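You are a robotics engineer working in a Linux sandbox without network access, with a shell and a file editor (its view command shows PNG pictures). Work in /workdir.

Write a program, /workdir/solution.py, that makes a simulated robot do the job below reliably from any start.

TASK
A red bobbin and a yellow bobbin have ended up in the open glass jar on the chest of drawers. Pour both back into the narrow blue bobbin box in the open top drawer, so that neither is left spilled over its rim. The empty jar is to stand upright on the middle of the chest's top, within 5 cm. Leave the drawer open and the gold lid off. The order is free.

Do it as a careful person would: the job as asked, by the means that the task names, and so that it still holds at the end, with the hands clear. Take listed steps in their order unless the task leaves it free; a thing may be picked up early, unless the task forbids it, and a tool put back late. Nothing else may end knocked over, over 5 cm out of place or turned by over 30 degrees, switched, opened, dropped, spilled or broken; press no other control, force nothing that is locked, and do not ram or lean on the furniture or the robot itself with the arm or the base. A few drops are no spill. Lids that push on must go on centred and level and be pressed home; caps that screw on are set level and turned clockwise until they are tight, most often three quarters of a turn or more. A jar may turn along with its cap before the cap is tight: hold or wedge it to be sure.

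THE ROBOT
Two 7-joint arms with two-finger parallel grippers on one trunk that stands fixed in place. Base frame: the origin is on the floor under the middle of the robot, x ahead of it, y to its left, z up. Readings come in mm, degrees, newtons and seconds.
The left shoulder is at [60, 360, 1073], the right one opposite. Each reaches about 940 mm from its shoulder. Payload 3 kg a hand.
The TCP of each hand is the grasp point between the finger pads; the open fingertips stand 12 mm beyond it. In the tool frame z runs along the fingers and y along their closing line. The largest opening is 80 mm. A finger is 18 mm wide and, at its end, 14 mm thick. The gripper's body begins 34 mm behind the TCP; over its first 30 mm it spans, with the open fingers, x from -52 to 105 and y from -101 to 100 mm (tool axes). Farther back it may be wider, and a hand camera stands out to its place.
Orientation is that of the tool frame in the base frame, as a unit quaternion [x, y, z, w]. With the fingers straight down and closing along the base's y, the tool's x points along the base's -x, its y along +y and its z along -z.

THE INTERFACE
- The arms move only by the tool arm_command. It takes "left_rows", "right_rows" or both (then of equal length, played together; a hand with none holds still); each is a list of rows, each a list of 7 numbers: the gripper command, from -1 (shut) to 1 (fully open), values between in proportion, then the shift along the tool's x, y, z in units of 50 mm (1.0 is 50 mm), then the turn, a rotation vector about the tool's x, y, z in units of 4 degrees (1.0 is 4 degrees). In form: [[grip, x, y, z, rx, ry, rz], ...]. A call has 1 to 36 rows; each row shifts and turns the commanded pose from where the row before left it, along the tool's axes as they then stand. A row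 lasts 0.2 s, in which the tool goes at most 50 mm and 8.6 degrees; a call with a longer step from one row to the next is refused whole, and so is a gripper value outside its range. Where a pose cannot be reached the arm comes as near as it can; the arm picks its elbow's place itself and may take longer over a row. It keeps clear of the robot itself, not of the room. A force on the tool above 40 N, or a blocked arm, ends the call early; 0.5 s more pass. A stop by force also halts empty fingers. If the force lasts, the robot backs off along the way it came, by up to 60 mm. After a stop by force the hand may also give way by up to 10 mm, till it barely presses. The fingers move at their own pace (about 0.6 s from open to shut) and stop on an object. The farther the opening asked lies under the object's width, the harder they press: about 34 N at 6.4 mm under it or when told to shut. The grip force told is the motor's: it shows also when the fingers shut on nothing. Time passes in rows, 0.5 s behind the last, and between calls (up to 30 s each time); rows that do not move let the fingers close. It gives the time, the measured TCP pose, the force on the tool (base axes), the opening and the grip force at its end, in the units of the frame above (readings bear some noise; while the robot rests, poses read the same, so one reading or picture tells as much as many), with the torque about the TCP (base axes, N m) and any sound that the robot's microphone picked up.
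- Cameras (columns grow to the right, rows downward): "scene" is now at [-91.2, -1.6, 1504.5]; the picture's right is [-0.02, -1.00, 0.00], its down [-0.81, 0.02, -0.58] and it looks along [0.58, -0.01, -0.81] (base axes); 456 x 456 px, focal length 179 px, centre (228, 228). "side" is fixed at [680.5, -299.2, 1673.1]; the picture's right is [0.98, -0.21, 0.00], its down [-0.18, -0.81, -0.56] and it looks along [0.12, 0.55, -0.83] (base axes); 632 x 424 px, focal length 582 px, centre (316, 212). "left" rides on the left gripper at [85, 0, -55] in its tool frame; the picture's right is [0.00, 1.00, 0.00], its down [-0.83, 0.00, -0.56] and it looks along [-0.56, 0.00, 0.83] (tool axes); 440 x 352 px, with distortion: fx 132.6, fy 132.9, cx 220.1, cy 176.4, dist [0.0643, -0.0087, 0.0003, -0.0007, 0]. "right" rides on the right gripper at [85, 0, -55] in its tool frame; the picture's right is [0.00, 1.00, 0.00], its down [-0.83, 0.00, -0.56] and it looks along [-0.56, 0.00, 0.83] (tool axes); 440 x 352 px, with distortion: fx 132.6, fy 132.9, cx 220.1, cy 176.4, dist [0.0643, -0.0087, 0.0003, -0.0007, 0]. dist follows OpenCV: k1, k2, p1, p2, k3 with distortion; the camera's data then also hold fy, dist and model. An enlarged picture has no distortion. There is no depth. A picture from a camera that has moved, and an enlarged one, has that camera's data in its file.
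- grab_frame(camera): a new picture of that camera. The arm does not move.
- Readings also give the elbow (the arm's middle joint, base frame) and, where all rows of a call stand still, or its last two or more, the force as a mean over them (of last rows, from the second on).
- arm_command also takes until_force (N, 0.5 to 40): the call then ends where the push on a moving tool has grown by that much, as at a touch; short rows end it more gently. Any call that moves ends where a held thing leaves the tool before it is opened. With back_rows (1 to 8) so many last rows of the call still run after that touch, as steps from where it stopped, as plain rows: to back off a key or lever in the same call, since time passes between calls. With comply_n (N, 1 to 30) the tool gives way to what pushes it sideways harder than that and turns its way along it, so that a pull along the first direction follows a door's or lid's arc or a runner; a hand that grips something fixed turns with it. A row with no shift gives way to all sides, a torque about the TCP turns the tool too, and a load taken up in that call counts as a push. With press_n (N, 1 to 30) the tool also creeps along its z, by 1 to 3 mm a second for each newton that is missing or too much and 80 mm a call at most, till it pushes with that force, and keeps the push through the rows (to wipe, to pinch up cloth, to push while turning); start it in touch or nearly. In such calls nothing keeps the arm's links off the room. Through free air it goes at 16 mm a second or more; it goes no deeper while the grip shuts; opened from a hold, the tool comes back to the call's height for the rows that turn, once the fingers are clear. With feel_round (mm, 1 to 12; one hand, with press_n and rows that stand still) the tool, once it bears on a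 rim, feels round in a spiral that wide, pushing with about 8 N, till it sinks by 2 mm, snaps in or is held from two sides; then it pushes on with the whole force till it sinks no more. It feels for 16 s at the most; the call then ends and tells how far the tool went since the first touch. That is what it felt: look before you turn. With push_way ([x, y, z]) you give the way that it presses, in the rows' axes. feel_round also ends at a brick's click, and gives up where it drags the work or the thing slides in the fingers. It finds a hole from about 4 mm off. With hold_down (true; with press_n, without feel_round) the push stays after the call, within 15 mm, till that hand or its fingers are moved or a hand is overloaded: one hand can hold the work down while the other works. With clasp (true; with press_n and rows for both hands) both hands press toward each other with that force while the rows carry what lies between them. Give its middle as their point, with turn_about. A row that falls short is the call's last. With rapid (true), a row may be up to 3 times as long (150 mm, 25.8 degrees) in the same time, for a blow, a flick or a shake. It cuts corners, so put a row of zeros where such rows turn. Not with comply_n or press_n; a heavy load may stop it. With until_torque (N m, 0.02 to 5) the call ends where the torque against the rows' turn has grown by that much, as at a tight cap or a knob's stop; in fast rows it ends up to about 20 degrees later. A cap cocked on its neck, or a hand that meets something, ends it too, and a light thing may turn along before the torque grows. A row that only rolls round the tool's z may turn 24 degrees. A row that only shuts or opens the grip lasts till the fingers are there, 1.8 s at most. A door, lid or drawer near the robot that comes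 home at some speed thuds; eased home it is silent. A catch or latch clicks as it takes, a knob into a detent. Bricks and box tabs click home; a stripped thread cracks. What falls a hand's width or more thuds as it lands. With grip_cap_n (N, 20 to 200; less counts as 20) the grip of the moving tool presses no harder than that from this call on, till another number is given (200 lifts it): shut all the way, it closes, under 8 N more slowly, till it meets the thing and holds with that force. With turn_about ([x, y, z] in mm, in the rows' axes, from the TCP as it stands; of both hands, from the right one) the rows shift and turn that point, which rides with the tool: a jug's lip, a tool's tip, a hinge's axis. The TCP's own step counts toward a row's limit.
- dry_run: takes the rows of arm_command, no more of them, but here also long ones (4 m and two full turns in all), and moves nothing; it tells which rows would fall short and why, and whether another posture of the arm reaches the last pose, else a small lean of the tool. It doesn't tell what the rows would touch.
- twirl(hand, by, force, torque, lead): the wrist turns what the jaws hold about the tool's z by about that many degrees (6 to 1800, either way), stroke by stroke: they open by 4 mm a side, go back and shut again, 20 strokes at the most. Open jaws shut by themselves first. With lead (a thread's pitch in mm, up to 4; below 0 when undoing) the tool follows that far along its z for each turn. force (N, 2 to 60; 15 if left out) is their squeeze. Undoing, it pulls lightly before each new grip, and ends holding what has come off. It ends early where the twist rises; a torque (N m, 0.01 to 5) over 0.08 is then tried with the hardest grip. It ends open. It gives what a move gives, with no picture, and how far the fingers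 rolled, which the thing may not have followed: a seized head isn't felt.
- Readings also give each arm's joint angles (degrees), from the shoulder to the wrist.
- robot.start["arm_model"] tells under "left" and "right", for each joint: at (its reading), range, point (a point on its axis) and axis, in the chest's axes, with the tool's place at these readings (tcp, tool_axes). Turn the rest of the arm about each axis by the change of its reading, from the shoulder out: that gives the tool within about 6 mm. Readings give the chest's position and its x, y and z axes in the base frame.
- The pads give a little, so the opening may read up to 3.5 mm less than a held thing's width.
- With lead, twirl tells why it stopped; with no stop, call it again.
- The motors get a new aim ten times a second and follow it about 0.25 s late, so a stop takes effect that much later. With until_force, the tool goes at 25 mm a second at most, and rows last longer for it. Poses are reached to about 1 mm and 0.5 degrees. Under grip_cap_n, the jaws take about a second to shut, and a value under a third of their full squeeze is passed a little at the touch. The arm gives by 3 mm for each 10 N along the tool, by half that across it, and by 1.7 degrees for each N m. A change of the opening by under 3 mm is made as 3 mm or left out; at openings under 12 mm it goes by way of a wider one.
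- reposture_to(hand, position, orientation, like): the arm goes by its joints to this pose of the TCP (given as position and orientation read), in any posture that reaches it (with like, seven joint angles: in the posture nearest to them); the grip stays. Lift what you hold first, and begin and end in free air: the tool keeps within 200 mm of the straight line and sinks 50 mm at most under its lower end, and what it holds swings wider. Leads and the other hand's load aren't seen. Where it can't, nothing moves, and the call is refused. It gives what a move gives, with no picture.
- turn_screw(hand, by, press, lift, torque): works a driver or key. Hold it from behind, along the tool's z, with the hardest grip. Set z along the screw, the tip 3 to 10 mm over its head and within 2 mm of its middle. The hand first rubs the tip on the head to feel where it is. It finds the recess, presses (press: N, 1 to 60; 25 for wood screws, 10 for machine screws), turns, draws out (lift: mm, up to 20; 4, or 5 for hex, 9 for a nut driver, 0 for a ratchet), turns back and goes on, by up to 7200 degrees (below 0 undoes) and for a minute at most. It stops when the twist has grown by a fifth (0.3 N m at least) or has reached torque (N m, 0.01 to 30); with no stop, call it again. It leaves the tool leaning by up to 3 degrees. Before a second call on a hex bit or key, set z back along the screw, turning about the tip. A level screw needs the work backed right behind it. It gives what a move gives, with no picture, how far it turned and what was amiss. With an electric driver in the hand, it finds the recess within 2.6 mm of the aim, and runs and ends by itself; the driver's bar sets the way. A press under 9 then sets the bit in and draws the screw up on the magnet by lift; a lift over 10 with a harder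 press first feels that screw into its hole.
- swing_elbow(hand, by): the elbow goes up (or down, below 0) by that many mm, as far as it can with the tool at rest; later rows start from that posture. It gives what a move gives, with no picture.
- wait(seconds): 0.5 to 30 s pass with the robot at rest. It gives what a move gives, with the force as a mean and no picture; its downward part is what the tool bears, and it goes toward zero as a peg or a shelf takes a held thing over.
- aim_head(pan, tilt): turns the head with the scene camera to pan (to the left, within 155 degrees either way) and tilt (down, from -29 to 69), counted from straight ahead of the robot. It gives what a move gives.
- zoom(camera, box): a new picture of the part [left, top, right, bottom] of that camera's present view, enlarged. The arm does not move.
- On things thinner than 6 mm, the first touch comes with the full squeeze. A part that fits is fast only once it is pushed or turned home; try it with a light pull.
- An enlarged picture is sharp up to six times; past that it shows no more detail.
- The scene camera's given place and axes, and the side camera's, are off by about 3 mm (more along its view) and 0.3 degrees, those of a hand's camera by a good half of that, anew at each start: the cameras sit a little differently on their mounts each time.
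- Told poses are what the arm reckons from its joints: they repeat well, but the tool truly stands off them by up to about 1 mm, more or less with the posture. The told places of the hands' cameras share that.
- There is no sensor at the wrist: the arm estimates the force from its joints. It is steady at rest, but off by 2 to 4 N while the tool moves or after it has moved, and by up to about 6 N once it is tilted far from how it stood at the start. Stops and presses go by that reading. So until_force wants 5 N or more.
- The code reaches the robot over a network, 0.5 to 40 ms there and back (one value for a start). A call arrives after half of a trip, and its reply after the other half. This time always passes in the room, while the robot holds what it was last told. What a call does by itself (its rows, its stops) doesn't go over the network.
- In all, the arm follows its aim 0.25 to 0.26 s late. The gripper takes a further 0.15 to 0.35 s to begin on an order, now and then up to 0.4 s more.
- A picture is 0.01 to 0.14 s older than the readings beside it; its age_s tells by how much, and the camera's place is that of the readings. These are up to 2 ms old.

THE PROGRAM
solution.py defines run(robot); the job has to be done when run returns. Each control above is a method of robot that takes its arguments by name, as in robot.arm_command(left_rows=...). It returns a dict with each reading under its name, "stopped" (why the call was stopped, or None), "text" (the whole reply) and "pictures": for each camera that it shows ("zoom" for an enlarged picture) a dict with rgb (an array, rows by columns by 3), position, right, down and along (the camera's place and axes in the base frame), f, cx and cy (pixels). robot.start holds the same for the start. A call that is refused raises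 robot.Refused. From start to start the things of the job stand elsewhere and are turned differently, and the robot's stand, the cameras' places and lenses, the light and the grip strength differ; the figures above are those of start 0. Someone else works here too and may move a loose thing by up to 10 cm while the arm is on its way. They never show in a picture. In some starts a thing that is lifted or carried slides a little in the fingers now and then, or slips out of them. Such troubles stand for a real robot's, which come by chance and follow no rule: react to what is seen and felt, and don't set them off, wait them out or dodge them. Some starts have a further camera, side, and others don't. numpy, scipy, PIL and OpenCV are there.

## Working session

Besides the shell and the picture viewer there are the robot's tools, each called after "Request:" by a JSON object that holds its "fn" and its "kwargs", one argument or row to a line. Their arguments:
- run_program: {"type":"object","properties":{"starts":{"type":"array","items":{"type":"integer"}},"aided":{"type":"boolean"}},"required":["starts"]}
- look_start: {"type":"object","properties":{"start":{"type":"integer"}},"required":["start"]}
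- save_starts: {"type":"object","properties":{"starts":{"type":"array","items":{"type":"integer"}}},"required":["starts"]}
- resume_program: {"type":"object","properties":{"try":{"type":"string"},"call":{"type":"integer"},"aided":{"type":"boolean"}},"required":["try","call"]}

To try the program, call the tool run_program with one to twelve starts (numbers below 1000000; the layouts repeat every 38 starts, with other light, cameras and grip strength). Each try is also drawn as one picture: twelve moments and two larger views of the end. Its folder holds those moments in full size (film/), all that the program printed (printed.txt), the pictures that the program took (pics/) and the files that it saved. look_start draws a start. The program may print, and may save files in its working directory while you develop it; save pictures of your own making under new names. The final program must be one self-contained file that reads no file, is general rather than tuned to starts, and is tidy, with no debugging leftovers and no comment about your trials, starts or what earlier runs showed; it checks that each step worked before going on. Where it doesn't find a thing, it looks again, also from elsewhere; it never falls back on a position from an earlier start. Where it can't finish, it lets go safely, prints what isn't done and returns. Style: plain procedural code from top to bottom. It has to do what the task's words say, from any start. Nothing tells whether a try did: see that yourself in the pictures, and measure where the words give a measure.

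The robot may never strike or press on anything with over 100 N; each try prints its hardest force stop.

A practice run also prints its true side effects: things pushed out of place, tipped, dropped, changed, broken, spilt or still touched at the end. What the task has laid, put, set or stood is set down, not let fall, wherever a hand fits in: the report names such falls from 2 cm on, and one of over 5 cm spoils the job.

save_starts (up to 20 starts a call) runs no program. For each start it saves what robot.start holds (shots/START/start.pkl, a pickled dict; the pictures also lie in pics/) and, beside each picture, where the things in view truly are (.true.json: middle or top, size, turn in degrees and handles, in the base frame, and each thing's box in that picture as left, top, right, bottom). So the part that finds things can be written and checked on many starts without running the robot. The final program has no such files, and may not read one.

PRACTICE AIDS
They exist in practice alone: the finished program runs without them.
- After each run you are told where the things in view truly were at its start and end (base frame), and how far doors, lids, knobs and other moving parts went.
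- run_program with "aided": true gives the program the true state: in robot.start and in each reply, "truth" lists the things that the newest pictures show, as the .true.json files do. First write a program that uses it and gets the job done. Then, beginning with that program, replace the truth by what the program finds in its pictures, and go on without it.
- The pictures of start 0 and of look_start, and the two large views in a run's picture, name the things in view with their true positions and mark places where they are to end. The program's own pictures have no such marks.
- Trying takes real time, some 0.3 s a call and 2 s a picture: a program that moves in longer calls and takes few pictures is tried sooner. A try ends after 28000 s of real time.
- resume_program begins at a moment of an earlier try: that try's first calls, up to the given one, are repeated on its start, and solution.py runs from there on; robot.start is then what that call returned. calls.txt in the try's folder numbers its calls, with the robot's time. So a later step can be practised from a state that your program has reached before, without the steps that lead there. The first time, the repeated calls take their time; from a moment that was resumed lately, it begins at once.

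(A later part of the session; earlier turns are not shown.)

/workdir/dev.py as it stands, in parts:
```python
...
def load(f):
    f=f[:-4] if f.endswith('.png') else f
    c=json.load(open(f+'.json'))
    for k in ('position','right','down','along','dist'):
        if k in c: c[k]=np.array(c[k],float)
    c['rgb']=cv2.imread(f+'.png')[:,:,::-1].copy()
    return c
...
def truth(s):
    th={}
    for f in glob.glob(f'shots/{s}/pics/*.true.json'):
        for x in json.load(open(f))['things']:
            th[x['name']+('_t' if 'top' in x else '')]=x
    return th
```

View /workdir/v/a.png

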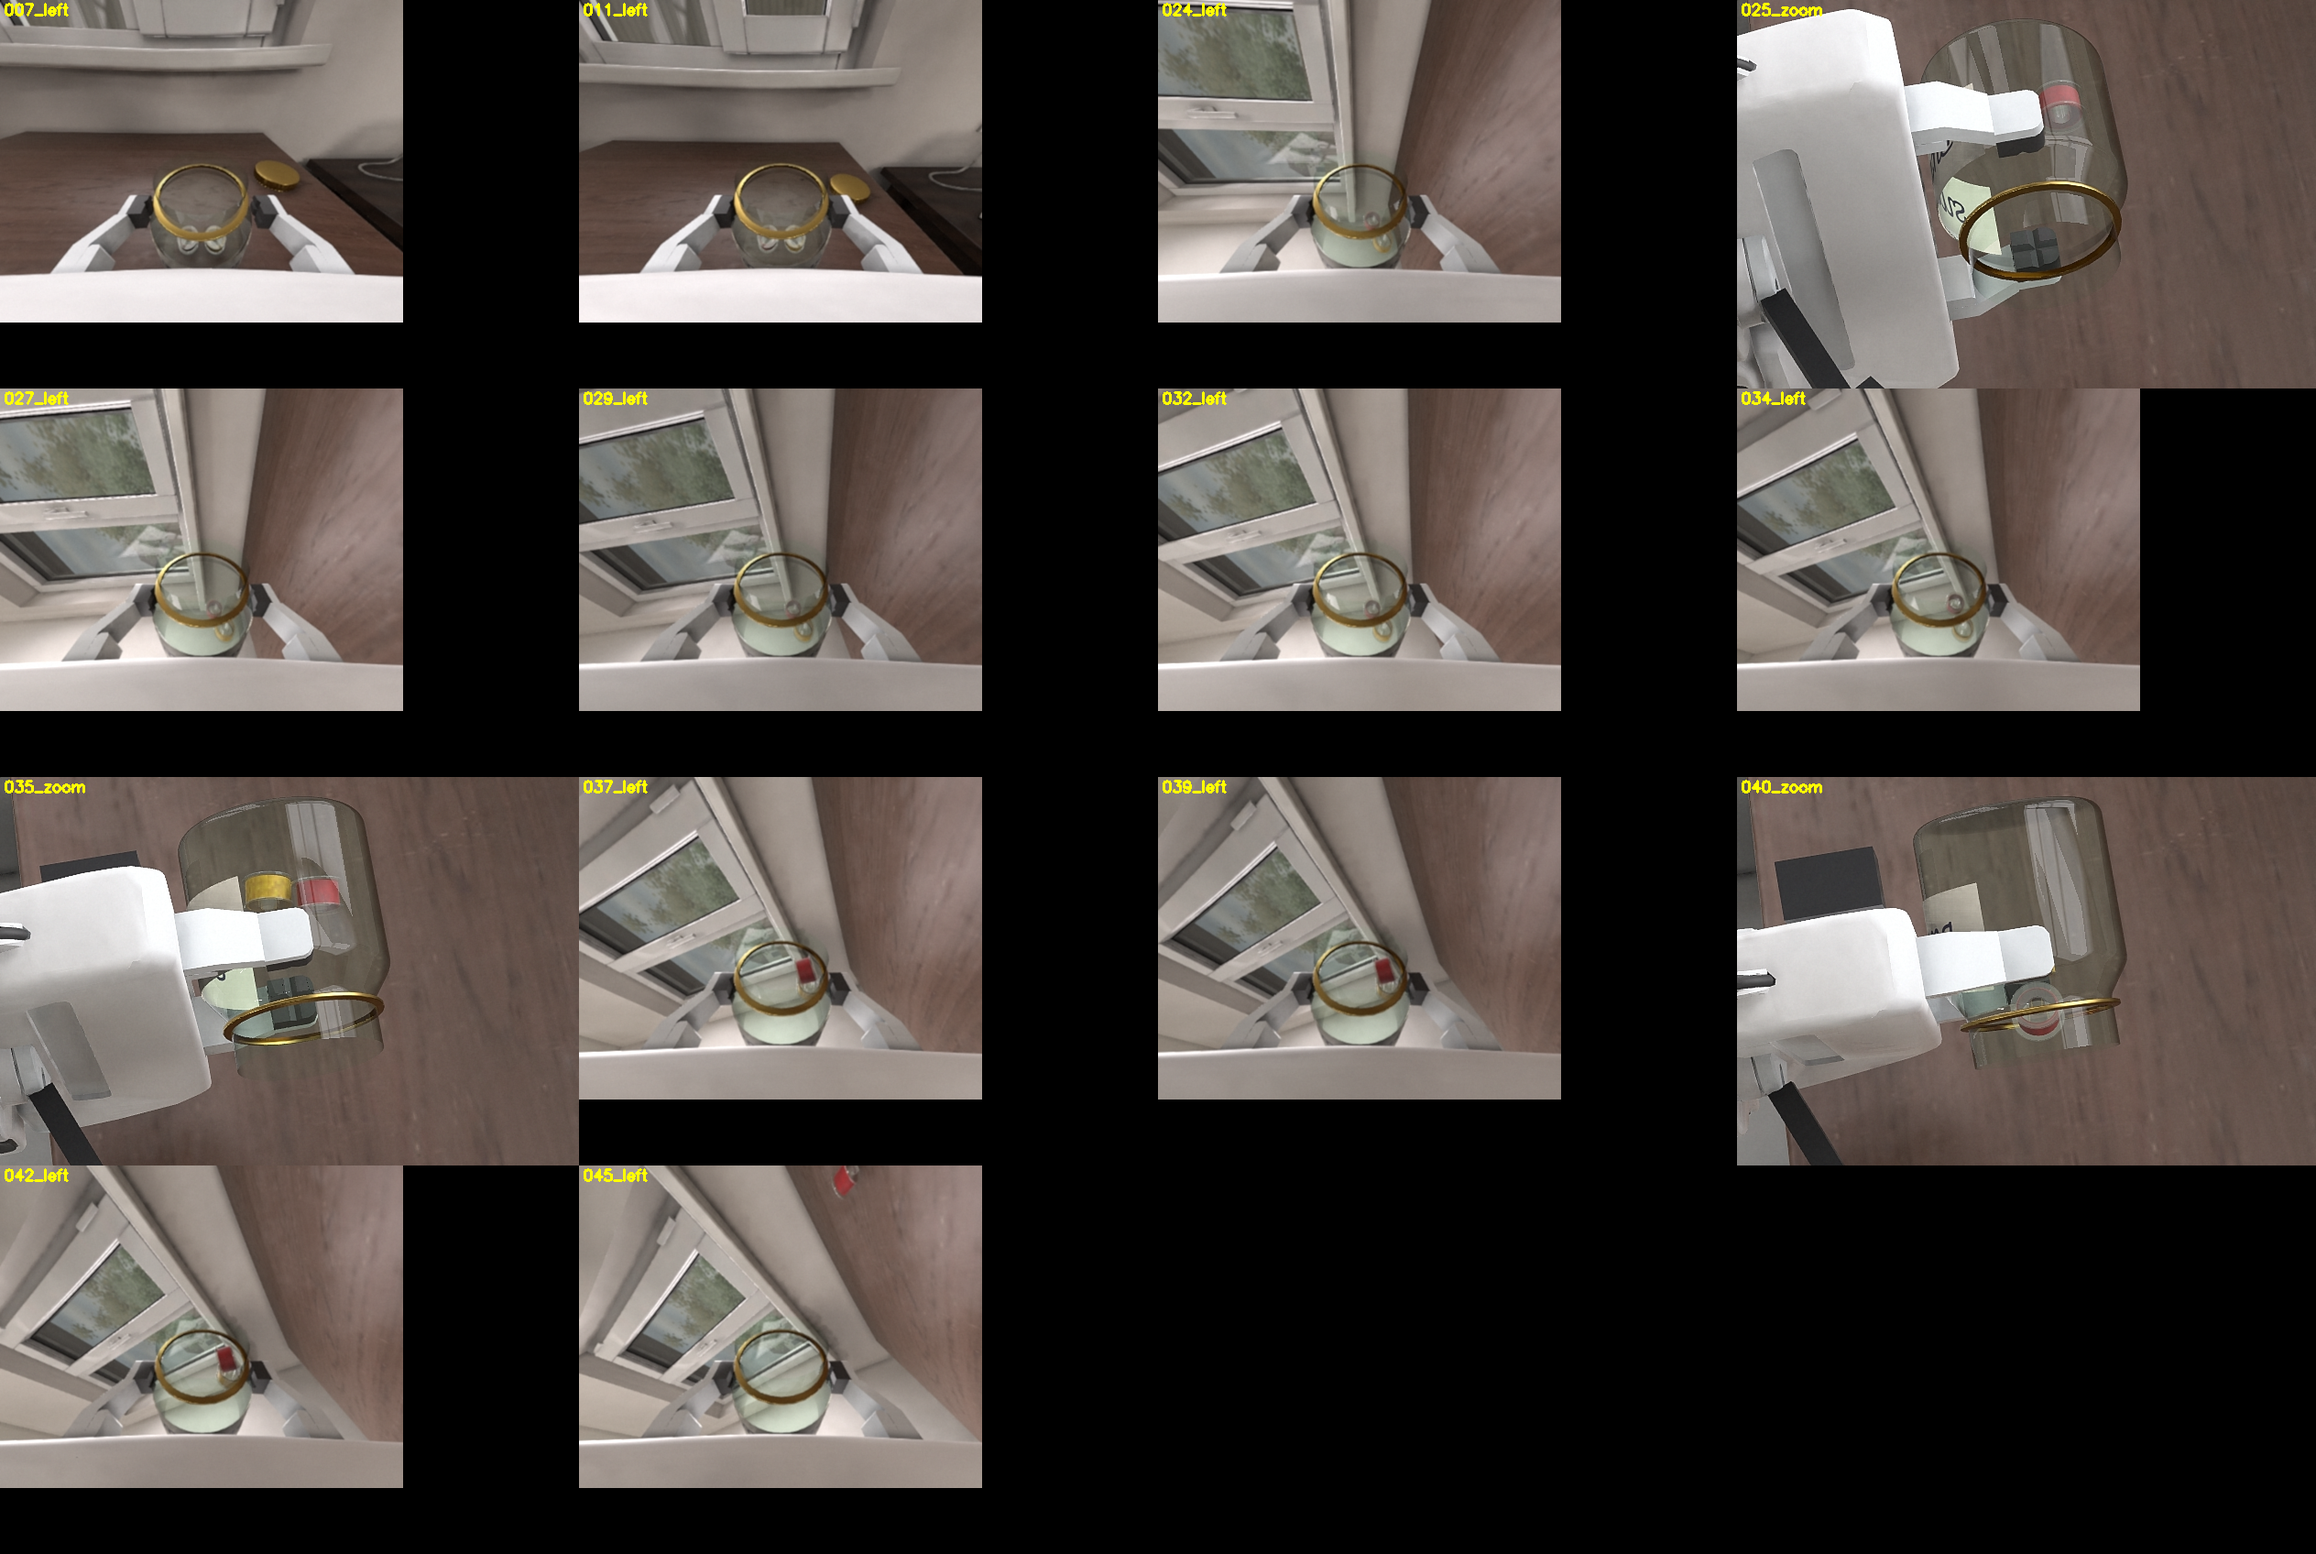

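```bash
cd /workdir; cat > feas.py <<'E'
import numpy as np,sys
from dev import truth
from scipy.spatial.transform import Rotation as Rot
HAND=[(0,0,-135,46),(0,0,-170,46),(0,0,-207,50),(0,0,-245,48),(35,35,-128,26),(52,52,-125,22),(0,60,-130,26),(0,85,-122,20),(0,-60,-128,14),(92,0,-66,21),(62,0,-84,12)]
HAND+=[(-40,y,z,13) for y in(-12,12) for z in (-62,-84)]
HAND+=[(0,y,-55,22) for y in np.linspace(-80,80,7)]+[(0,y,-97,31) for y in np.linspace(-72,72,5)]+[(x,y,-45,11) for x in(-8,8) for y in(-90,90)]
HAND+=[(0,s*y,z,11) for s in(-1,1) for y,z in ((42,3),(48,-20))]
HAND=np.array(HAND,float)
ROOM=np.array([[-210,-350,828,210,350,850],[-146,-350,0,210,350,828],[-511,-335,600,-485,335,827],[-511,292,600,0,310,772],[-511,-310,600,0,-292,772],[-511,-310,600,0,310,635]],float)
def clear(C,r,B):
    d=np.maximum(B[:,:3]-C[...,None,:],C[...,None,:]-B[:,3:])
    return (np.linalg.norm(np.maximum(d,0),axis=-1)+np.minimum(d.max(-1),0)-r[:,None]).min(-1).min(-1)
def toolpose(a,phi,psi,th,lip):
    F=Rot.from_euler('ZYZ',np.stack([psi,phi,th],-1),degrees=True).as_matrix()
    n=Rot.from_euler('ZY',np.stack([psi,phi],-1),degrees=True).as_matrix()[:,:,0]
    ar=np.radians(a);R0=np.array([[np.sin(ar),0,np.cos(ar)],[0,-1,0],[np.cos(ar),0,-np.sin(ar)]])
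    gh=max(52*np.cos(ar)-50*np.sin(ar)+4,40)
    mouth=lip-28*n
    return mouth+F@np.array([-5,0,gh-93]),F@R0,mouth,F[:,:,2]
if __name__=='__main__':
  a=float(sys.argv[1]);p0=float(sys.argv[2])
  for s in range(38):
    t=truth(s);b=np.array(t['bobbin box']['centre'])-t['cloth chest top_t']['top'];yaw=t['bobbin box']['yaw']
    psi,th,lu,lv=[g.ravel() for g in np.meshgrid(np.arange(60,301,10.),np.arange(-40,41,10.),[-25,-12,0,12,25],[0])]
    e=np.array([np.cos(np.radians(yaw)),np.sin(np.radians(yaw))]);f=np.array([-e[1],e[0]])
    d=np.stack([np.cos(np.radians(psi)),np.sin(np.radians(psi))],1)
    L=b[:2]+lu[:,None]*e+lv[:,None]*f-14*d
    best=np.full(len(psi),1e3)
    for phi,h in ((p0,662),(110,656),(125,652),(140,656)):
        p,R,m,u=toolpose(a,np.full(len(psi),phi),psi,th,np.c_[L,np.full(len(psi),h)])
        C=p[:,None]+np.einsum('nij,kj->nki',R,HAND[:,:3])
        best=np.minimum(best,clear(C,HAND[:,3],ROOM[:5]))
        best=np.minimum(best,clear(C,HAND[:,3],ROOM[5:])*4)
        best=np.minimum(best,clear(m[:,None]-u[:,None]*np.array([45,70])[:,None],np.array([38,42]),ROOM[:5]))
    dev=np.abs((psi-yaw+90)%180-90)
    out=[]
    for lim in (15,45,90):
        k=np.argmax(np.where(dev<=lim,best,-999));out.append(f'{best[k]:5.0f} psi{psi[k]:4.0f} th{th[k]:4.0f} u{lu[k]:4.0f}')
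    print(f'{s:2d} x{b[0]+210:5.0f} y{b[1]:4.0f} yaw{yaw%180:4.0f} |',' | '.join(out))
E
python3 feas.py 0 98 > v/f0.txt; python3 feas.py 12 98 > v/f1.txt; paste v/f0.txt <(cut -d'|' -f2- v/f1.txt) | sort -k3 -n -t x
```

```text
 0 x  -20 y  22 yaw  93 |     4 psi  80 th -40 u  25 |     4 psi  80 th -40 u  25 |     4 psi  80 th -40 u  25	     2 psi  80 th -40 u -12 |     2 psi  80 th -40 u -12 |     2 psi  80 th -40 u -12
 1 x  -86 y  89 yaw  22 |    13 psi 210 th -20 u  25 |    22 psi  60 th -20 u  25 |    35 psi  90 th -20 u  12	    15 psi 210 th -30 u  25 |    24 psi 230 th -10 u  25 |    31 psi 280 th  10 u  25
 2 x  -85 y 100 yaw  23 |    13 psi 210 th -10 u -12 |    21 psi  60 th -20 u -25 |    34 psi  90 th -20 u -12	    15 psi 210 th -30 u -25 |    24 psi 230 th -10 u -25 |    31 psi 280 th  10 u -25
 3 x  -88 y  86 yaw 129 |    29 psi 300 th  30 u   0 |    33 psi  90 th -20 u  12 |    36 psi  80 th -30 u -12	    25 psi 300 th  20 u  12 |    29 psi 290 th  10 u  25 |    29 psi 290 th  10 u  25
 4 x  -81 y  81 yaw  96 |    35 psi 280 th  30 u  25 |    37 psi  80 th -30 u  12 |    37 psi  80 th -30 u  12	    24 psi 280 th  20 u -25 |    24 psi 280 th  20 u -25 |    24 psi 280 th  20 u -25
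 5 x -143 y 148 yaw 128 |    20 psi 300 th  10 u  25 |    37 psi 280 th   0 u  25 |    37 psi 280 th   0 u  25	    20 psi 300 th  10 u  25 |    33 psi 270 th   0 u  25 |    33 psi 270 th   0 u  25
 6 x  -77 y  17 yaw   7 |     8 psi 180 th -40 u -12 |    15 psi 220 th -10 u -25 |    39 psi  90 th -20 u -25	     9 psi 200 th -30 u -12 |    21 psi 230 th -10 u -25 |    28 psi 290 th  10 u -25
 7 x  -79 y  20 yaw 161 |     8 psi 150 th  10 u  25 |    28 psi 300 th  20 u  25 |    39 psi  90 th -20 u  25	    12 psi 150 th  30 u  25 |    25 psi 300 th  20 u  25 |    28 psi 290 th  10 u  25
 8 x  -86 y 107 yaw 117 |    32 psi 290 th  30 u -12 |    34 psi 270 th  20 u  25 |    34 psi 270 th  20 u  25	    25 psi 290 th  20 u  12 |    25 psi 270 th  20 u  12 |    25 psi 270 th  20 u  12
 9 x -103 y  63 yaw  62 |    27 psi  70 th -30 u  12 |    38 psi  90 th -20 u   0 |    38 psi  90 th -20 u   0	    25 psi  70 th -10 u -25 |    31 psi 270 th  10 u -25 |    31 psi 270 th  10 u -25
10 x  -22 y  49 yaw   1 |    -9 psi 170 th -40 u -25 |    -6 psi 160 th -40 u -25 |    26 psi  80 th -40 u -25	    -9 psi 170 th -40 u -25 |    -6 psi 220 th  10 u -25 |     8 psi  80 th -30 u -25
11 x -121 y 103 yaw 116 |    31 psi 290 th  10 u  25 |    37 psi 270 th   0 u -25 |    37 psi 270 th   0 u -25	    31 psi 290 th  10 u  12 |    33 psi 270 th   0 u -25 |    33 psi 270 th   0 u -25
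12 x -125 y 110 yaw  64 |    30 psi 250 th -10 u -25 |    36 psi 280 th   0 u -12 |    36 psi 280 th   0 u -12	    31 psi 250 th -10 u -12 |    33 psi 270 th   0 u -25 |    33 psi 270 th   0 u -25
13 x -138 y  39 yaw  60 |    34 psi 250 th -20 u  25 |    40 psi 270 th -10 u  12 |    40 psi 270 th -10 u  12	    31 psi 250 th -10 u -12 |    33 psi  90 th   0 u   0 |    33 psi  90 th   0 u   0
14 x -118 y 166 yaw 127 |    28 psi 300 th  20 u  25 |    28 psi 300 th  20 u  25 |    28 psi 300 th  20 u  25	    25 psi 300 th  20 u  12 |    28 psi 290 th  10 u  25 |    28 psi 290 th  10 u  25
15 x  -92 y  90 yaw  91 |    34 psi  80 th -30 u  25 |    34 psi  80 th -30 u  25 |    34 psi  80 th -30 u  25	    25 psi 270 th  20 u -25 |    25 psi 270 th  20 u -25 |    25 psi 270 th  20 u -25
16 x  -97 y  15 yaw  42 |    22 psi 230 th -10 u -25 |    37 psi  80 th -30 u  12 |    37 psi  80 th -30 u  12	    24 psi 230 th -20 u -25 |    31 psi  80 th -10 u -25 |    31 psi  80 th -10 u -25
17 x -120 y  91 yaw  93 |    37 psi  90 th -10 u -25 |    37 psi  90 th -10 u -25 |    37 psi  90 th -10 u -25	    33 psi 280 th   0 u   0 |    33 psi 280 th   0 u   0 |    33 psi 280 th   0 u   0
18 x  -72 y  80 yaw  82 |    33 psi  80 th -30 u -25 |    33 psi  80 th -30 u -25 |    33 psi  80 th -30 u -25	    15 psi  90 th -30 u -25 |    17 psi 280 th  20 u -25 |    17 psi 280 th  20 u -25
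19 x  -79 y 161 yaw  29 |    15 psi 220 th -10 u  25 |    15 psi 220 th -10 u  25 |    28 psi 300 th  20 u  25	    17 psi 220 th -10 u  12 |    20 psi 230 th -10 u  25 |    26 psi 290 th  10 u  25
20 x  -12 y  63 yaw 146 |   -11 psi 140 th -40 u  25 |    10 psi 290 th  40 u  25 |    14 psi 280 th  40 u  25	   -16 psi 140 th -30 u  25 |     2 psi 290 th  40 u  12 |     2 psi  90 th -40 u  12
21 x  -11 y  65 yaw  52 |    -7 psi  60 th -40 u -25 |     8 psi  80 th -40 u -25 |     8 psi  80 th -40 u -25	    -7 psi  60 th -40 u -25 |     2 psi  70 th -40 u -25 |     2 psi  70 th -40 u -25
22 x -110 y  93 yaw  43 |    26 psi 220 th -20 u -25 |    32 psi  80 th -10 u -12 |    38 psi 280 th   0 u -25	    25 psi 220 th -20 u   0 |    31 psi 260 th -10 u -25 |    33 psi 270 th   0 u -25
23 x  -85 y 135 yaw  87 |    28 psi 280 th  30 u   0 |    28 psi 280 th  30 u   0 |    28 psi 280 th  30 u   0	    25 psi 280 th  20 u -25 |    25 psi 280 th  20 u -25 |    25 psi 280 th  20 u -25
24 x  -78 y 149 yaw  84 |    24 psi 270 th  30 u  12 |    34 psi 280 th  30 u  12 |    34 psi 280 th  30 u  12	    19 psi 270 th  20 u  25 |    21 psi 280 th  20 u  25 |    21 psi 280 th  20 u  25
25 x -106 y 119 yaw 157 |    15 psi 150 th  20 u  12 |    26 psi 300 th  30 u -25 |    37 psi 280 th   0 u  25	     3 psi 150 th  20 u -25 |    25 psi 300 th  20 u -12 |    33 psi 270 th   0 u  25
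26 x  -12 y  24 yaw  76 |     1 psi  80 th -40 u  25 |     1 psi  80 th -40 u  25 |     1 psi  80 th -40 u  25	     1 psi  80 th -40 u  25 |     1 psi 280 th  40 u  25 |     1 psi 280 th  40 u  25
27 x -140 y  96 yaw 154 |    22 psi 140 th  20 u   0 |    27 psi 290 th  10 u  25 |    38 psi 270 th -10 u   0	     6 psi 140 th  20 u  25 |    31 psi 290 th  10 u  25 |    33 psi 270 th   0 u  12
28 x -145 y 150 yaw  25 |    21 psi 220 th -20 u  12 |    30 psi 240 th -20 u   0 |    30 psi 240 th -20 u   0	    17 psi 220 th -20 u  25 |    25 psi 230 th -20 u  12 |    26 psi 270 th -10 u -12
29 x  -80 y  33 yaw  15 |    10 psi 210 th -10 u  12 |    23 psi  60 th -40 u -12 |    37 psi  90 th -20 u  25	    13 psi 210 th -30 u  25 |    23 psi  60 th -20 u  25 |    29 psi 290 th  10 u  25
30 x  -84 y  34 yaw  61 |    34 psi  70 th -30 u  12 |    41 psi  80 th -30 u   0 |    41 psi  80 th -30 u   0	    23 psi  70 th -20 u  25 |    25 psi  80 th -20 u  12 |    25 psi  80 th -20 u  12
31 x  -86 y  33 yaw 126 |    29 psi 300 th  40 u -25 |    38 psi  90 th -20 u  25 |    40 psi  80 th -30 u   0	    25 psi 300 th  20 u  12 |    26 psi 290 th  10 u  25 |    26 psi 290 th  10 u  25
32 x  -16 y  62 yaw 177 |   -15 psi 170 th -40 u -25 |    -8 psi 150 th -40 u -25 |    22 psi 280 th  40 u -25	   -15 psi 170 th -40 u -25 |    -6 psi 210 th  10 u -25 |     3 psi 280 th  30 u -25
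33 x  -46 y  41 yaw  78 |    28 psi  80 th -40 u  25 |    28 psi  80 th -40 u  25 |    28 psi  80 th -40 u  25	    12 psi  80 th -30 u  25 |    12 psi  80 th -30 u  25 |    12 psi  80 th -30 u  25
34 x -134 y  83 yaw 109 |    36 psi 280 th   0 u  12 |    40 psi 270 th -10 u -25 |    40 psi 270 th -10 u -25	    33 psi 280 th   0 u   0 |    33 psi 270 th   0 u   0 |    33 psi 270 th   0 u   0
35 x  -64 y  59 yaw  70 |    31 psi  80 th -30 u  25 |    32 psi 290 th  40 u -12 |    32 psi 290 th  40 u -12	    15 psi  70 th -30 u  25 |    15 psi  70 th -30 u  25 |    15 psi  70 th -30 u  25
36 x  -43 y  94 yaw  59 |    20 psi  70 th -40 u  25 |    31 psi  80 th -40 u  25 |    31 psi  80 th -40 u  25	     2 psi 250 th  30 u  12 |    15 psi 280 th  30 u  25 |    15 psi 280 th  30 u  25
37 x  -47 y  26 yaw 158 |     2 psi 170 th -40 u  12 |    30 psi 300 th  40 u  25 |    30 psi 290 th  40 u  12	     2 psi 170 th  30 u  25 |    15 psi 300 th  30 u  25 |    15 psi  70 th -30 u  25
```

```bash
cd /workdir; mkdir -p parts; cat > parts/a_head.py <<'E'
"""Pour the two bobbins from the jar into the blue box in the drawer, and stand the jar mid-top.

Lengths are in mm and angles in degrees. A pose is (position, rotation matrix).
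"""
import cv2
import numpy as np
from scipy.optimize import least_squares
from scipy.spatial.transform import Rotation

UP = np.array([0.0, 0.0, 1.0])

# The chest. Its frame lies on the floor under the middle of its top, x toward the wall behind it.
TOP_Z, TOP_HALF = 850.0, np.array([210.0, 350.0])
DRAWER_Z = 635.0
FURNITURE = np.array([                    # blocks, as lowest and highest corner
    [-210, -350, 828, 210, 350, 850],     # top
    [-146, -350, 0, 210, 350, 828],       # drawer's back and carcass
    [-511, -335, 600, -485, 335, 827],    # drawer's front
    [-511, 292, 600, 0, 310, 772],        # drawer's sides with their rails
    [-511, -310, 600, 0, -292, 772],
    [-1500, 440, 0, 300, 900, 2500],      # wall and sill on the left
    [140, -900, 990, 600, 900, 2500],     # sill and window behind
], float)

# The box: half its outer and inner length and width, its floor and its rim.
BOX_OUT, BOX_IN = np.array([57.5, 31.0]), np.array([53.0, 27.0])
BOX_FLOOR_Z, BOX_RIM_Z = 638.0, 651.0

# The jar. Its frame lies in the middle of its mouth, z out of the mouth.
JAR_HEIGHT, JAR_RADIUS, NECK_RADIUS = 93.0, 36.0, 28.0
JAR_DEPTHS, JAR_RADII = [0, 10, 13, 17, 28, 93], [28, 28, 31, 31, 36, 36]

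# The hand and wrist as balls (x, y, z, radius) in the tool frame.
HAND_BALLS = np.array(
    [(0, 0, -135, 46), (0, 0, -170, 46), (0, 0, -207, 50), (0, 0, -243, 48), (35, 35, -128, 26),
     (52, 52, -125, 22), (0, 60, -130, 26), (0, 85, -122, 20), (0, -60, -128, 14),
     (92, 0, -66, 21), (62, 0, -84, 12), (-36, 0, -62, 18), (-36, 0, -84, 18)]
    + [(0, y, -55, 22) for y in (-78, -50, -18, 18, 50, 78)]
    + [(0, y, -97, 31) for y in (-72, -36, 36, 72)]
    + [(0, y, z, r) for y, z, r in ((88, -48, 15), (-88, -48, 15), (42, 3, 11), (-42, 3, 11))], float)
# The forearm and elbow as balls (back from the wrist, aside, radius).
ARM_BALLS = np.array([(0, -5, 50), (0, 35, 52), (0, 80, 52), (50, 82, 45), (100, 78, 42), (150, 50, 52),
                      (200, 10, 60), (260, 0, 62), (320, 0, 66)], float)
ELBOW_RADIUS = 115.0


E
cat > parts/b_geom.py <<'E'
# ---------------------------------------------------------------- geometry

def turn(axes, *angles):
    """Rotation matrices for turns about the named moving axes; the angles may be arrays."""
    angles = np.stack(np.broadcast_arrays(*angles), -1)
    return Rotation.from_euler(axes, angles, degrees=True).as_matrix()


def apply(rotation, vector):
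    return np.einsum("...ij,...j->...i", rotation, vector)


def flip(rotation):
    return np.swapaxes(rotation, -1, -2)


def to_base(place, points):
    """Points given in the frame of a thing that stands at place = (x, y, yaw)."""
    return np.asarray(points, float) @ turn("Z", place[2]).T + [place[0], place[1], 0]


def from_base(place, points):
    return (np.asarray(points, float) - [place[0], place[1], 0]) @ turn("Z", place[2])


def tool_for(jar, hold):
    """The tool's pose that puts the jar at a pose; hold is the jar's pose in the tool frame."""
    rotation = jar[1] @ hold[1].T
    return jar[0] - apply(rotation, hold[0]), rotation


def jar_at(tool, hold):
    return tool[0] + apply(tool[1], hold[0]), tool[1] @ hold[1]


def block_gap(points, low, high):
    """Signed distance of points from an upright block."""
    beyond = np.maximum(low - points, points - high)
    return np.sqrt((np.maximum(beyond, 0) ** 2).sum(-1)) + np.minimum(beyond.max(-1), 0)


# ---------------------------------------------------------------- the arm's model

def arm_model(start):
    """The left arm's joints and tool in the base frame."""
    told = start["arm_model"]["left"]
    origin, axes = np.array(start["chest position"]), np.array(start["chest axes"])
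    return {"at": np.array(told["at"]), "range": np.array(told["range"]),
            "point": np.array(told["point"]) @ axes + origin, "axis": np.array(told["axis"]) @ axes,
            "tcp": np.array(told["tcp"]) @ axes + origin, "tool": (np.array(told["tool_axes"]) @ axes).T}


def arm_links(arm, joints):
    """For rows of joint angles: the tool's pose, and a point on and the direction of each axis."""
    rotation, shift, points, axes = np.eye(3), np.zeros(3), [], []
    for k, (point, axis) in enumerate(zip(arm["point"], arm["axis"])):
        step = Rotation.from_rotvec(np.outer(joints[:, k] - arm["at"][k], axis), degrees=True).as_matrix()
        shift = shift + apply(rotation, point - step @ point)
        rotation = rotation @ step
        points.append(rotation @ point + shift)
        axes.append(rotation @ axis)
    return (rotation @ arm["tcp"] + shift, rotation @ arm["tool"]), np.stack(points, 1), np.stack(axes, 1)


def arm_follow(arm, joints, tool, rounds=2):
    """The joint angles after a short move to a tool pose, made with the least joint motion."""
    for _ in range(rounds):
        (position, rotation), points, axes = arm_links(arm, joints)
        jacobian = np.concatenate([np.cross(axes, position[:, None] - points) / 1000, axes], 2)
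        error = np.hstack([(tool[0] - position) / 1000, Rotation.from_matrix(tool[1] @ flip(rotation)).as_rotvec()])
        weights = np.linalg.solve(flip(jacobian) @ jacobian + 2e-4 * np.eye(6), error[..., None])
        joints = joints + np.degrees(jacobian @ weights)[..., 0]
    return joints


def arm_gaps(arm, joints, tool, hold, chest, box):
    """The least gap to the furniture, the least gap to the box and the drawer's floor, and the
    joints' least margin (lessened where the tool falls short), for rows of joint angles."""
    (position, rotation), points, axes = arm_links(arm, joints)
    hand = position[:, None] + HAND_BALLS[:, :3] @ flip(rotation)
    forearm = points[:, 4:5] + ARM_BALLS[:, :1] * axes[:, 4:5] - ARM_BALLS[:, 1:2] * axes[:, 5:6]
    mouth, jar_axes = jar_at((position, rotation), hold)
    jar = mouth[:, None] - np.array([[18], [45], [70]]) * jar_axes[:, None, :, 2]
    balls = from_base(chest, np.concatenate([hand, forearm, jar, points[:, 3:4]], 1))
    radii = np.r_[HAND_BALLS[:, 3], ARM_BALLS[:, 2], 34, 39, 42, ELBOW_RADIUS]
    furniture = np.min([block_gap(balls, block[:3], block[3:]) for block in FURNITURE], 0) - radii

    over_box = block_gap(from_base(box, hand), np.r_[-BOX_OUT, 0], np.r_[BOX_OUT, BOX_RIM_Z])
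    hand_low = np.minimum(over_box, hand[..., 2] - DRAWER_Z) - HAND_BALLS[:, 3]
    rim = (to_base(box, BOX_RIM) - mouth[:, None]) @ jar_axes
    depth = -rim[..., 2]
    jar_low = np.maximum(np.hypot(rim[..., 0], rim[..., 1]) - np.interp(depth, JAR_DEPTHS, JAR_RADII),
                         np.maximum(-depth, depth - JAR_HEIGHT))

    margin = np.minimum(joints - arm["range"][:, 0], arm["range"][:, 1] - joints).min(1)
    short = np.linalg.norm(position - tool[0], axis=1)
    return furniture.min(1), np.minimum(hand_low.min(1), jar_low.min(1)), margin - np.maximum(short - 3, 0)


E
cat >> parts/a_head.py <<'E'
E
python3 - <<'E'
s=open('/workdir/parts/a_head.py').read()
s=s.replace("BOX_FLOOR_Z, BOX_RIM_Z = 638.0, 651.0\n","""BOX_FLOOR_Z, BOX_RIM_Z = 638.0, 651.0
BOX_RIM = np.array([(x, side * 29, BOX_RIM_Z) for side in (-1, 1) for x in np.linspace(-55, 55, 21)]
                   + [(side * 55, y, BOX_RIM_Z) for side in (-1, 1) for y in np.linspace(-24, 24, 10)])
""")
open('/workdir/parts/a_head.py','w').write(s)
E
cat > t_grasp.py <<'E'
import pickle,numpy as np,sys
exec(open('parts/a_head.py').read()+open('parts/b_geom.py').read())
from dev import truth
arm=arm_model(pickle.load(open('shots/0/start.pkl','rb')))
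def hold_for(a):
    R0=turn('YZ',90+a,180)   # tool axes in the jar frame
    gh=max(52*np.cos(np.radians(a))-50*np.sin(np.radians(a))+5,40)
    t=np.array([-5,0,gh-93])
    return (-R0.T@t,R0.T)
np.set_printoptions(precision=0,suppress=True,linewidth=200)
if __name__=='__main__':
  print(hold_for(0))
  hold=hold_for(4)
  for beta in (-10,5,20,35):
   for seed in ([-61.5, -54.2, 93.8, 147.9, -146.8, 38.5, 32.3],[-30,-20,60,140,-130,50,0],[0,0,40,140,-110,60,-20],[20,10,10,130,-110,60,-20]):
    res=[]
    for s in range(38):
        t=truth(s);ch=np.r_[t['cloth chest top_t']['top'][:2],0];J=np.r_[t['button jar']['centre'][:2],943];box=np.r_[t['bobbin box']['centre'][:2],t['bobbin box']['yaw']]
        F=turn('Z',beta);d=F[:,0]
        pts=[J-90*d+[0,0,20],J,J+[0,0,40],np.r_[ch[:2],983],np.r_[ch[:2],943],np.r_[ch[:2],943]-90*d]
        q=np.array([seed],float);q=arm_follow(arm,q,tool_for((pts[0],F),hold),12);q0=q
        m=[]
        for A,B in zip(pts,pts[1:]):
            for f in np.linspace(0,1,6):
                T=tool_for((A+(B-A)*f,F),hold);q=arm_follow(arm,q,T)
                T2=arm_gaps(arm,q,T,(hold[0]+[300,0,0],hold[1]),ch,box)
                el=arm_links(arm,q)[1][0,3]
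                m.append((T2[2][0],q[0,5],el[1]))
        res.append(np.min(m,0))
    print(beta,seed,'min margin/J6/elbow y',np.min(res,0),q0)
E
python3 t_grasp.py
```

```text
(array([36.,  0.,  5.]), array([[-0.,  0.,  1.],
       [-0., -1.,  0.],
       [ 1.,  0.,  0.]]))
-10 [-61.5, -54.2, 93.8, 147.9, -146.8, 38.5, 32.3] min margin/J6/elbow y [-16.  29.  65.] [[ -64.  -54.  107.  147. -147.   45.   35.]]
-10 [-30, -20, 60, 140, -130, 50, 0] min margin/J6/elbow y [-36.  21. 305.] [[ -43.   32.   67.  154. -168.   79.  -31.]]
-10 [0, 0, 40, 140, -110, 60, -20] min margin/J6/elbow y [-31.  24. 313.] [[  -3.   13.   34.  153. -159.   73.  -13.]]
-10 [20, 10, 10, 130, -110, 60, -20] min margin/J6/elbow y [-28.  26. 260.] [[  23.   11.    9.  152. -156.   71.   -8.]]
5 [-61.5, -54.2, 93.8, 147.9, -146.8, 38.5, 32.3] min margin/J6/elbow y [ 3. 15. 52.] [[ -62.  -60.  105.  144. -127.   31.   24.]]
5 [-30, -20, 60, 140, -130, 50, 0] min margin/J6/elbow y [-17.  36. 272.] [[ -39.   34.   68.  154. -152.   92.  -33.]]
5 [0, 0, 40, 140, -110, 60, -20] min margin/J6/elbow y [ -8.  34. 307.] [[  -1.   15.   36.  152. -140.   79.  -17.]]
5 [20, 10, 10, 130, -110, 60, -20] min margin/J6/elbow y [ -4.  29. 246.] [[  25.   12.   11.  151. -137.   75.  -13.]]
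20 [-61.5, -54.2, 93.8, 147.9, -146.8, 38.5, 32.3] min margin/J6/elbow y [-49. -42.  37.] [[-62. -70. 101. 142. -97.  18.   3.]]
20 [-30, -20, 60, 140, -130, 50, 0] min margin/J6/elbow y [ -8.  52. 238.] [[ -37.   45.   71.  151. -143.  107.  -38.]]
20 [0, 0, 40, 140, -110, 60, -20] min margin/J6/elbow y [ 10.  49. 290.] [[   0.   18.   38.  148. -124.   85.  -21.]]
20 [20, 10, 10, 130, -110, 60, -20] min margin/J6/elbow y [ 15.  41. 228.] [[  26.   15.   12.  147. -120.   79.  -18.]]
35 [-61.5, -54.2, 93.8, 147.9, -146.8, 38.5, 32.3] min margin/J6/elbow y [-21. -22.  34.] [[-62. -82. 102. 144. -41.  13. -42.]]
35 [-30, -20, 60, 140, -130, 50, 0] min margin/J6/elbow y [-72.  55. 205.] [[ -44.   83.   73.  147. -169.  134.  -65.]]
35 [0, 0, 40, 140, -110, 60, -20] min margin/J6/elbow y [ 26.  63. 264.] [[   1.   23.   38.  140. -110.   93.  -24.]]
35 [20, 10, 10, 130, -110, 60, -20] min margin/J6/elbow y [ 28.  54. 207.] [[  26.   19.   13.  140. -105.   84.  -22.]]
```

```bash
cd /workdir; python3 - <<'E'
import re
s=open('parts/b_geom.py').read()
s=s.replace('''def turn(axes, *angles):
    """Rotation matrices for turns about the named moving axes; the angles may be arrays."""
    angles = np.stack(np.broadcast_arrays(*angles), -1)
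    return Rotation.from_euler(axes, angles, degrees=True).as_matrix()
''','''def turn(heading, tilt=0.0, roll=0.0):
    """Rotation matrices for turns about z, the new y and the new z; the angles may be arrays."""
    angles = np.stack(np.broadcast_arrays(heading, tilt, roll), -1)
    return Rotation.from_euler("ZYZ", angles, degrees=True).as_matrix()
''')
open('parts/b_geom.py','w').write(s)
for f in ('parts/b_geom.py','parts/c_plan.py','t_plan.py','t_grasp.py'):
    s=open(f).read()
    s=s.replace("turn('YZ',90+a,180)","turn(0,90+a,180)")
    s=re.sub(r'''turn\(["'](Z|ZY|ZYZ)["'], ?''','turn(',s)
    open(f,'w').write(s)
E
python3 t_plan.py 4 0 10 20 21 26 32 > v/p0.txt & python3 t_plan.py 4 1 5 6 19 28 37 > v/p1.txt; wait; cat v/p0.txt v/p1.txt
```

```text
0 [ 25. 199.  21.] [  4.  -8.  23. 146.  -9.  47. -57.] box [-20.  22.] 93.0 cost 174.6 [134. -55. -35.  39.   9. -42.  -6.   0. 676.  20.  64.] [  5.   9. -15.   9.] 8s
10 [ 25. 199.  39.] [-16.  15.  35. 121. -24.  53. -56.] box [-22.  49.] 1.0 cost 22.4 [214.  51.  70. -24.  12.  -1.   7.   5. 659.  16.  72.] [10.  5. 28. 17.] 8s
20 [ 25. 201.  23.] [ -5.  -3.  25. 141. -12.  46. -61.] box [-12.  63.] 146.0 cost 11.7 [ 76. -34. -58.  34.  12.  11.  12.   9. 651.  17.  26.] [22.  5. 14. 17.] 8s
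21 [ 25. 199.  22.] [  0.  -3.  19. 141. -13.  46. -61.] box [-11.  65.] 52.0 cost 158.5 [138. -60. -33. -42.   0. -29. -17.   0. 679.  20.  74.] [  7.   7. -16.  10.] 8s
26 [ 25. 198.  14.] [  7. -12.  14. 150. -11.  45. -62.] box [-12.  24.] 76.0 cost 237.2 [131. -54. -38.  42.  -6.  42.  14.   0. 677.  20.  65.] [  3.  14. -20.   9.] 8s
32 [ 25. 198.  18.] [  1.  -5.  13. 144. -13.  45. -66.] box [-16.  62.] 177.0 cost 129.5 [151. -67. -58. -29. -17.  -5.  -2.   4. 683.  20.  90.] [  7.   5. -11.  10.] 8s
1 [ 25. 187.  20.] [ -4.  -5.  21. 143. -12.  46. -64.] box [-86.  89.] 22.0 cost 10.0 [216.  -3. -49.  19.  -6. -28.  -2.  18. 646.  16.  42.] [20.  5. 12. 23.] 8s
5 [ 25. 188.  23.] [-10.   1.  18. 136. -16.  45. -70.] box [-143.  148.] 128.0 cost 11.8 [254.   5. -27.  19.  10.  21.  10.  14. 649.  10.   4.] [16.  5. 12. 18.] 8s
6 [ 25. 192.  28.] [ -4.  -0.  29. 137. -13.  48. -56.] box [-77.  17.] 7.0 cost 10.9 [208.  -1. -56. -21.   7.  31.   4.  18. 646.  20.  55.] [19.  5. 12. 22.] 8s
19 [ 25. 188.  14.] [ -1.  -7.   9. 146. -14.  43. -72.] box [-79. 161.] 29.0 cost 9.8 [215.  -7. -51.  18. -12. -16.   2.  18. 646.  17.  54.] [19.  5. 13. 21.] 8s
28 [ 25. 188.   3.] [  7. -16.  -5. 156. -18.  42. -73.] box [-145.  150.] 25.0 cost 11.6 [ 60.  24.   2. -34.  -8. -35.  -8.  11. 653.  20.  -6.] [18.  5. 19. 20.] 8s
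37 [ 25. 197.  21.] [  8.  -8.  19. 146. -10.  47. -57.] box [-47.  26.] 158.0 cost 11.7 [202.  46.  61.  27.  -9. -11.  -9.  15. 649.  20.  80.] [18.  5. 20. 19.] 8s
```

```bash
cd /workdir; cat > t_dbg.py <<'E'
from t_plan import *
def show(s,x,a=4):
    hold,ch,box,hover,q,g=setup(s,a)
    wi,pour=pour_states(np.array([x],float),hover,ch,box);q=q[None]
    for st in blend(wi+pour[:1],[7,5,2])+pour[1:]:
        T=tool_for(jar_pose(st),hold);q=arm_follow(arm,q,T);print(st[0],q[0],np.ravel(arm_gaps(arm,q,T,hold,ch,box)))
if __name__=='__main__':
    show(0,[90,-50,-50,-20,10,-20,10,15,655,15,40])
    show(0,[270,50,50,20,10,20,10,15,655,15,40])
E
python3 t_dbg.py
```

```text
[458. 238. 930.  90.  76.  -7.] [  4. -11.  23. 150. -12.  38. -55.] [116. 274.  24.]
[468. 243. 930.  90.  78. -14.] [  2. -12.  23. 154. -18.  29. -53.] [109. 272.  20.]
[478. 249. 930.  90.  79. -21.] [ -3. -13.  24. 157. -27.  19. -47.] [103. 270.  17.]
[489. 255. 930.  90.  81. -29.] [-13. -13.  30. 158. -43.   9. -35.] [ 97. 269.  16.]
[499. 260. 930.  90.  82. -36.] [-38. -13.  48. 155. -74.  -0.  -7.] [ 92. 268.  19.]
[509. 266. 930.  90.  84. -43.] [ -47.   -7.   58.  146. -122.    5.   40.] [ 74. 250.  13.]
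[519. 272. 930.  90.  85. -50.] [ -39.   -9.   53.  145. -146.   10.   67.] [ 81. 266.  18.]
[519. 272. 884.  90.  85. -50.] [ -41.    1.   56.  147. -146.   20.   62.] [ 47. 221.  18.]
[519. 272. 838.  90.  85. -50.] [ -41.   14.   55.  148. -147.   31.   57.] [ 28. 176.  17.]
[519. 272. 792.  90.  85. -50.] [ -39.   25.   51.  147. -151.   41.   54.] [ 28. 131.  13.]
[519. 272. 746.  90.  85. -50.] [ -35.   35.   46.  146. -155.   48.   53.] [39. 86.  9.]
[519. 272. 700.  90.  85. -50.] [ -32.   44.   41.  143. -160.   53.   52.] [ 6. 41.  4.]
[539. 272. 685.  90.  88. -50.] [ -32.   48.   40.  138. -163.   51.   53.] [ 9. 24.  1.]
[559. 272. 670.  90.  90. -50.] [ -33.   52.   39.  133. -166.   49.   54.] [16.  8. -2.]
[559. 272. 665.  90. 100. -50.] [ -39.   54.   41.  133. -177.   44.   64.] [ 14.   9. -13.]
[559. 272. 660.  90. 110. -50.] [ -46.   58.   43.  132. -188.   41.   73.] [ 11.  11. -24.]
[559. 272. 655.  90. 120. -50.] [ -53.   63.   45.  131. -200.   37.   82.] [  9.   8. -36.]
[559. 272. 659.  90. 130. -50.] [ -60.   69.   48.  130. -212.   33.   92.] [ -8.  10. -48.]
[559. 272. 670.  90. 142. -50.] [ -69.   76.   53.  129. -227.   27.  105.] [-41.  12. -63.]
[458. 243. 930. 116.  76.   7.] [  1.  -1.  21. 137.  -1.  56. -41.] [ 91. 262.  37.]
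[468. 255. 930. 141.  78.  14.] [ -3.   2.  17. 133.  10.  59. -29.] [ 70. 250.  41.]
[478. 266. 930. 167.  79.  21.] [ -7.   2.  13. 134.  25.  55. -20.] [ 60. 243.  40.]
[487. 277. 930. 193.  81.  29.] [-10.  -2.  11. 141.  42.  46. -14.] [ 59. 249.  33.]
[497. 289. 930. 219.  82.  36.] [ -9.  -6.  10. 149.  66.  32. -12.] [ 62. 253.  25.]
[507. 300. 930. 244.  84.  43.] [ -6.  -8.  12. 151. 106.  15. -25.] [ 70. 264.  23.]
[517. 311. 930. 270.  85.  50.] [-44. -10.  42. 146. 190.   7. -95.] [ 88. 272. -50.]
[517. 311. 884. 270.  85.  50.] [-38.  -2.  39. 149. 183.  17. -87.] [ 48. 220. -19.]
[517. 311. 838. 270.  85.  50.] [-40.   7.  39. 149. 187.  25. -97.] [ 30. 175. -23.]
[517. 311. 792. 270.  85.  50.] [ -39.   17.   36.  149.  187.   33. -103.] [ 30. 131. -23.]
[517. 311. 746. 270.  85.  50.] [ -38.   27.   33.  147.  186.   40. -107.] [ 32.  85. -22.]
[517. 311. 700. 270.  85.  50.] [ -36.   36.   30.  144.  184.   45. -110.] [  4.  40. -20.]
[537. 311. 685. 270.  88.  50.] [ -34.   40.   28.  140.  187.   46. -114.] [  8.  24. -23.]
[557. 311. 670. 270.  90.  50.] [ -31.   43.   26.  136.  190.   46. -117.] [ 14.   6. -26.]
[557. 311. 665. 270. 100.  50.] [ -25.   42.   24.  137.  200.   51. -127.] [ 12.   8. -36.]
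[557. 311. 660. 270. 110.  50.] [ -19.   42.   23.  137.  209.   58. -136.] [  9.  10. -45.]
[557. 311. 655. 270. 120.  50.] [ -13.   43.   22.  137.  216.   65. -144.] [  6.   7. -52.]
[557. 311. 659. 270. 130.  50.] [  -9.   44.   22.  136.  224.   72. -152.] [  6.   9. -60.]
[557. 311. 670. 270. 142.  50.] [  -3.   45.   21.  135.  231.   81. -161.] [  3.  12. -67.]
```

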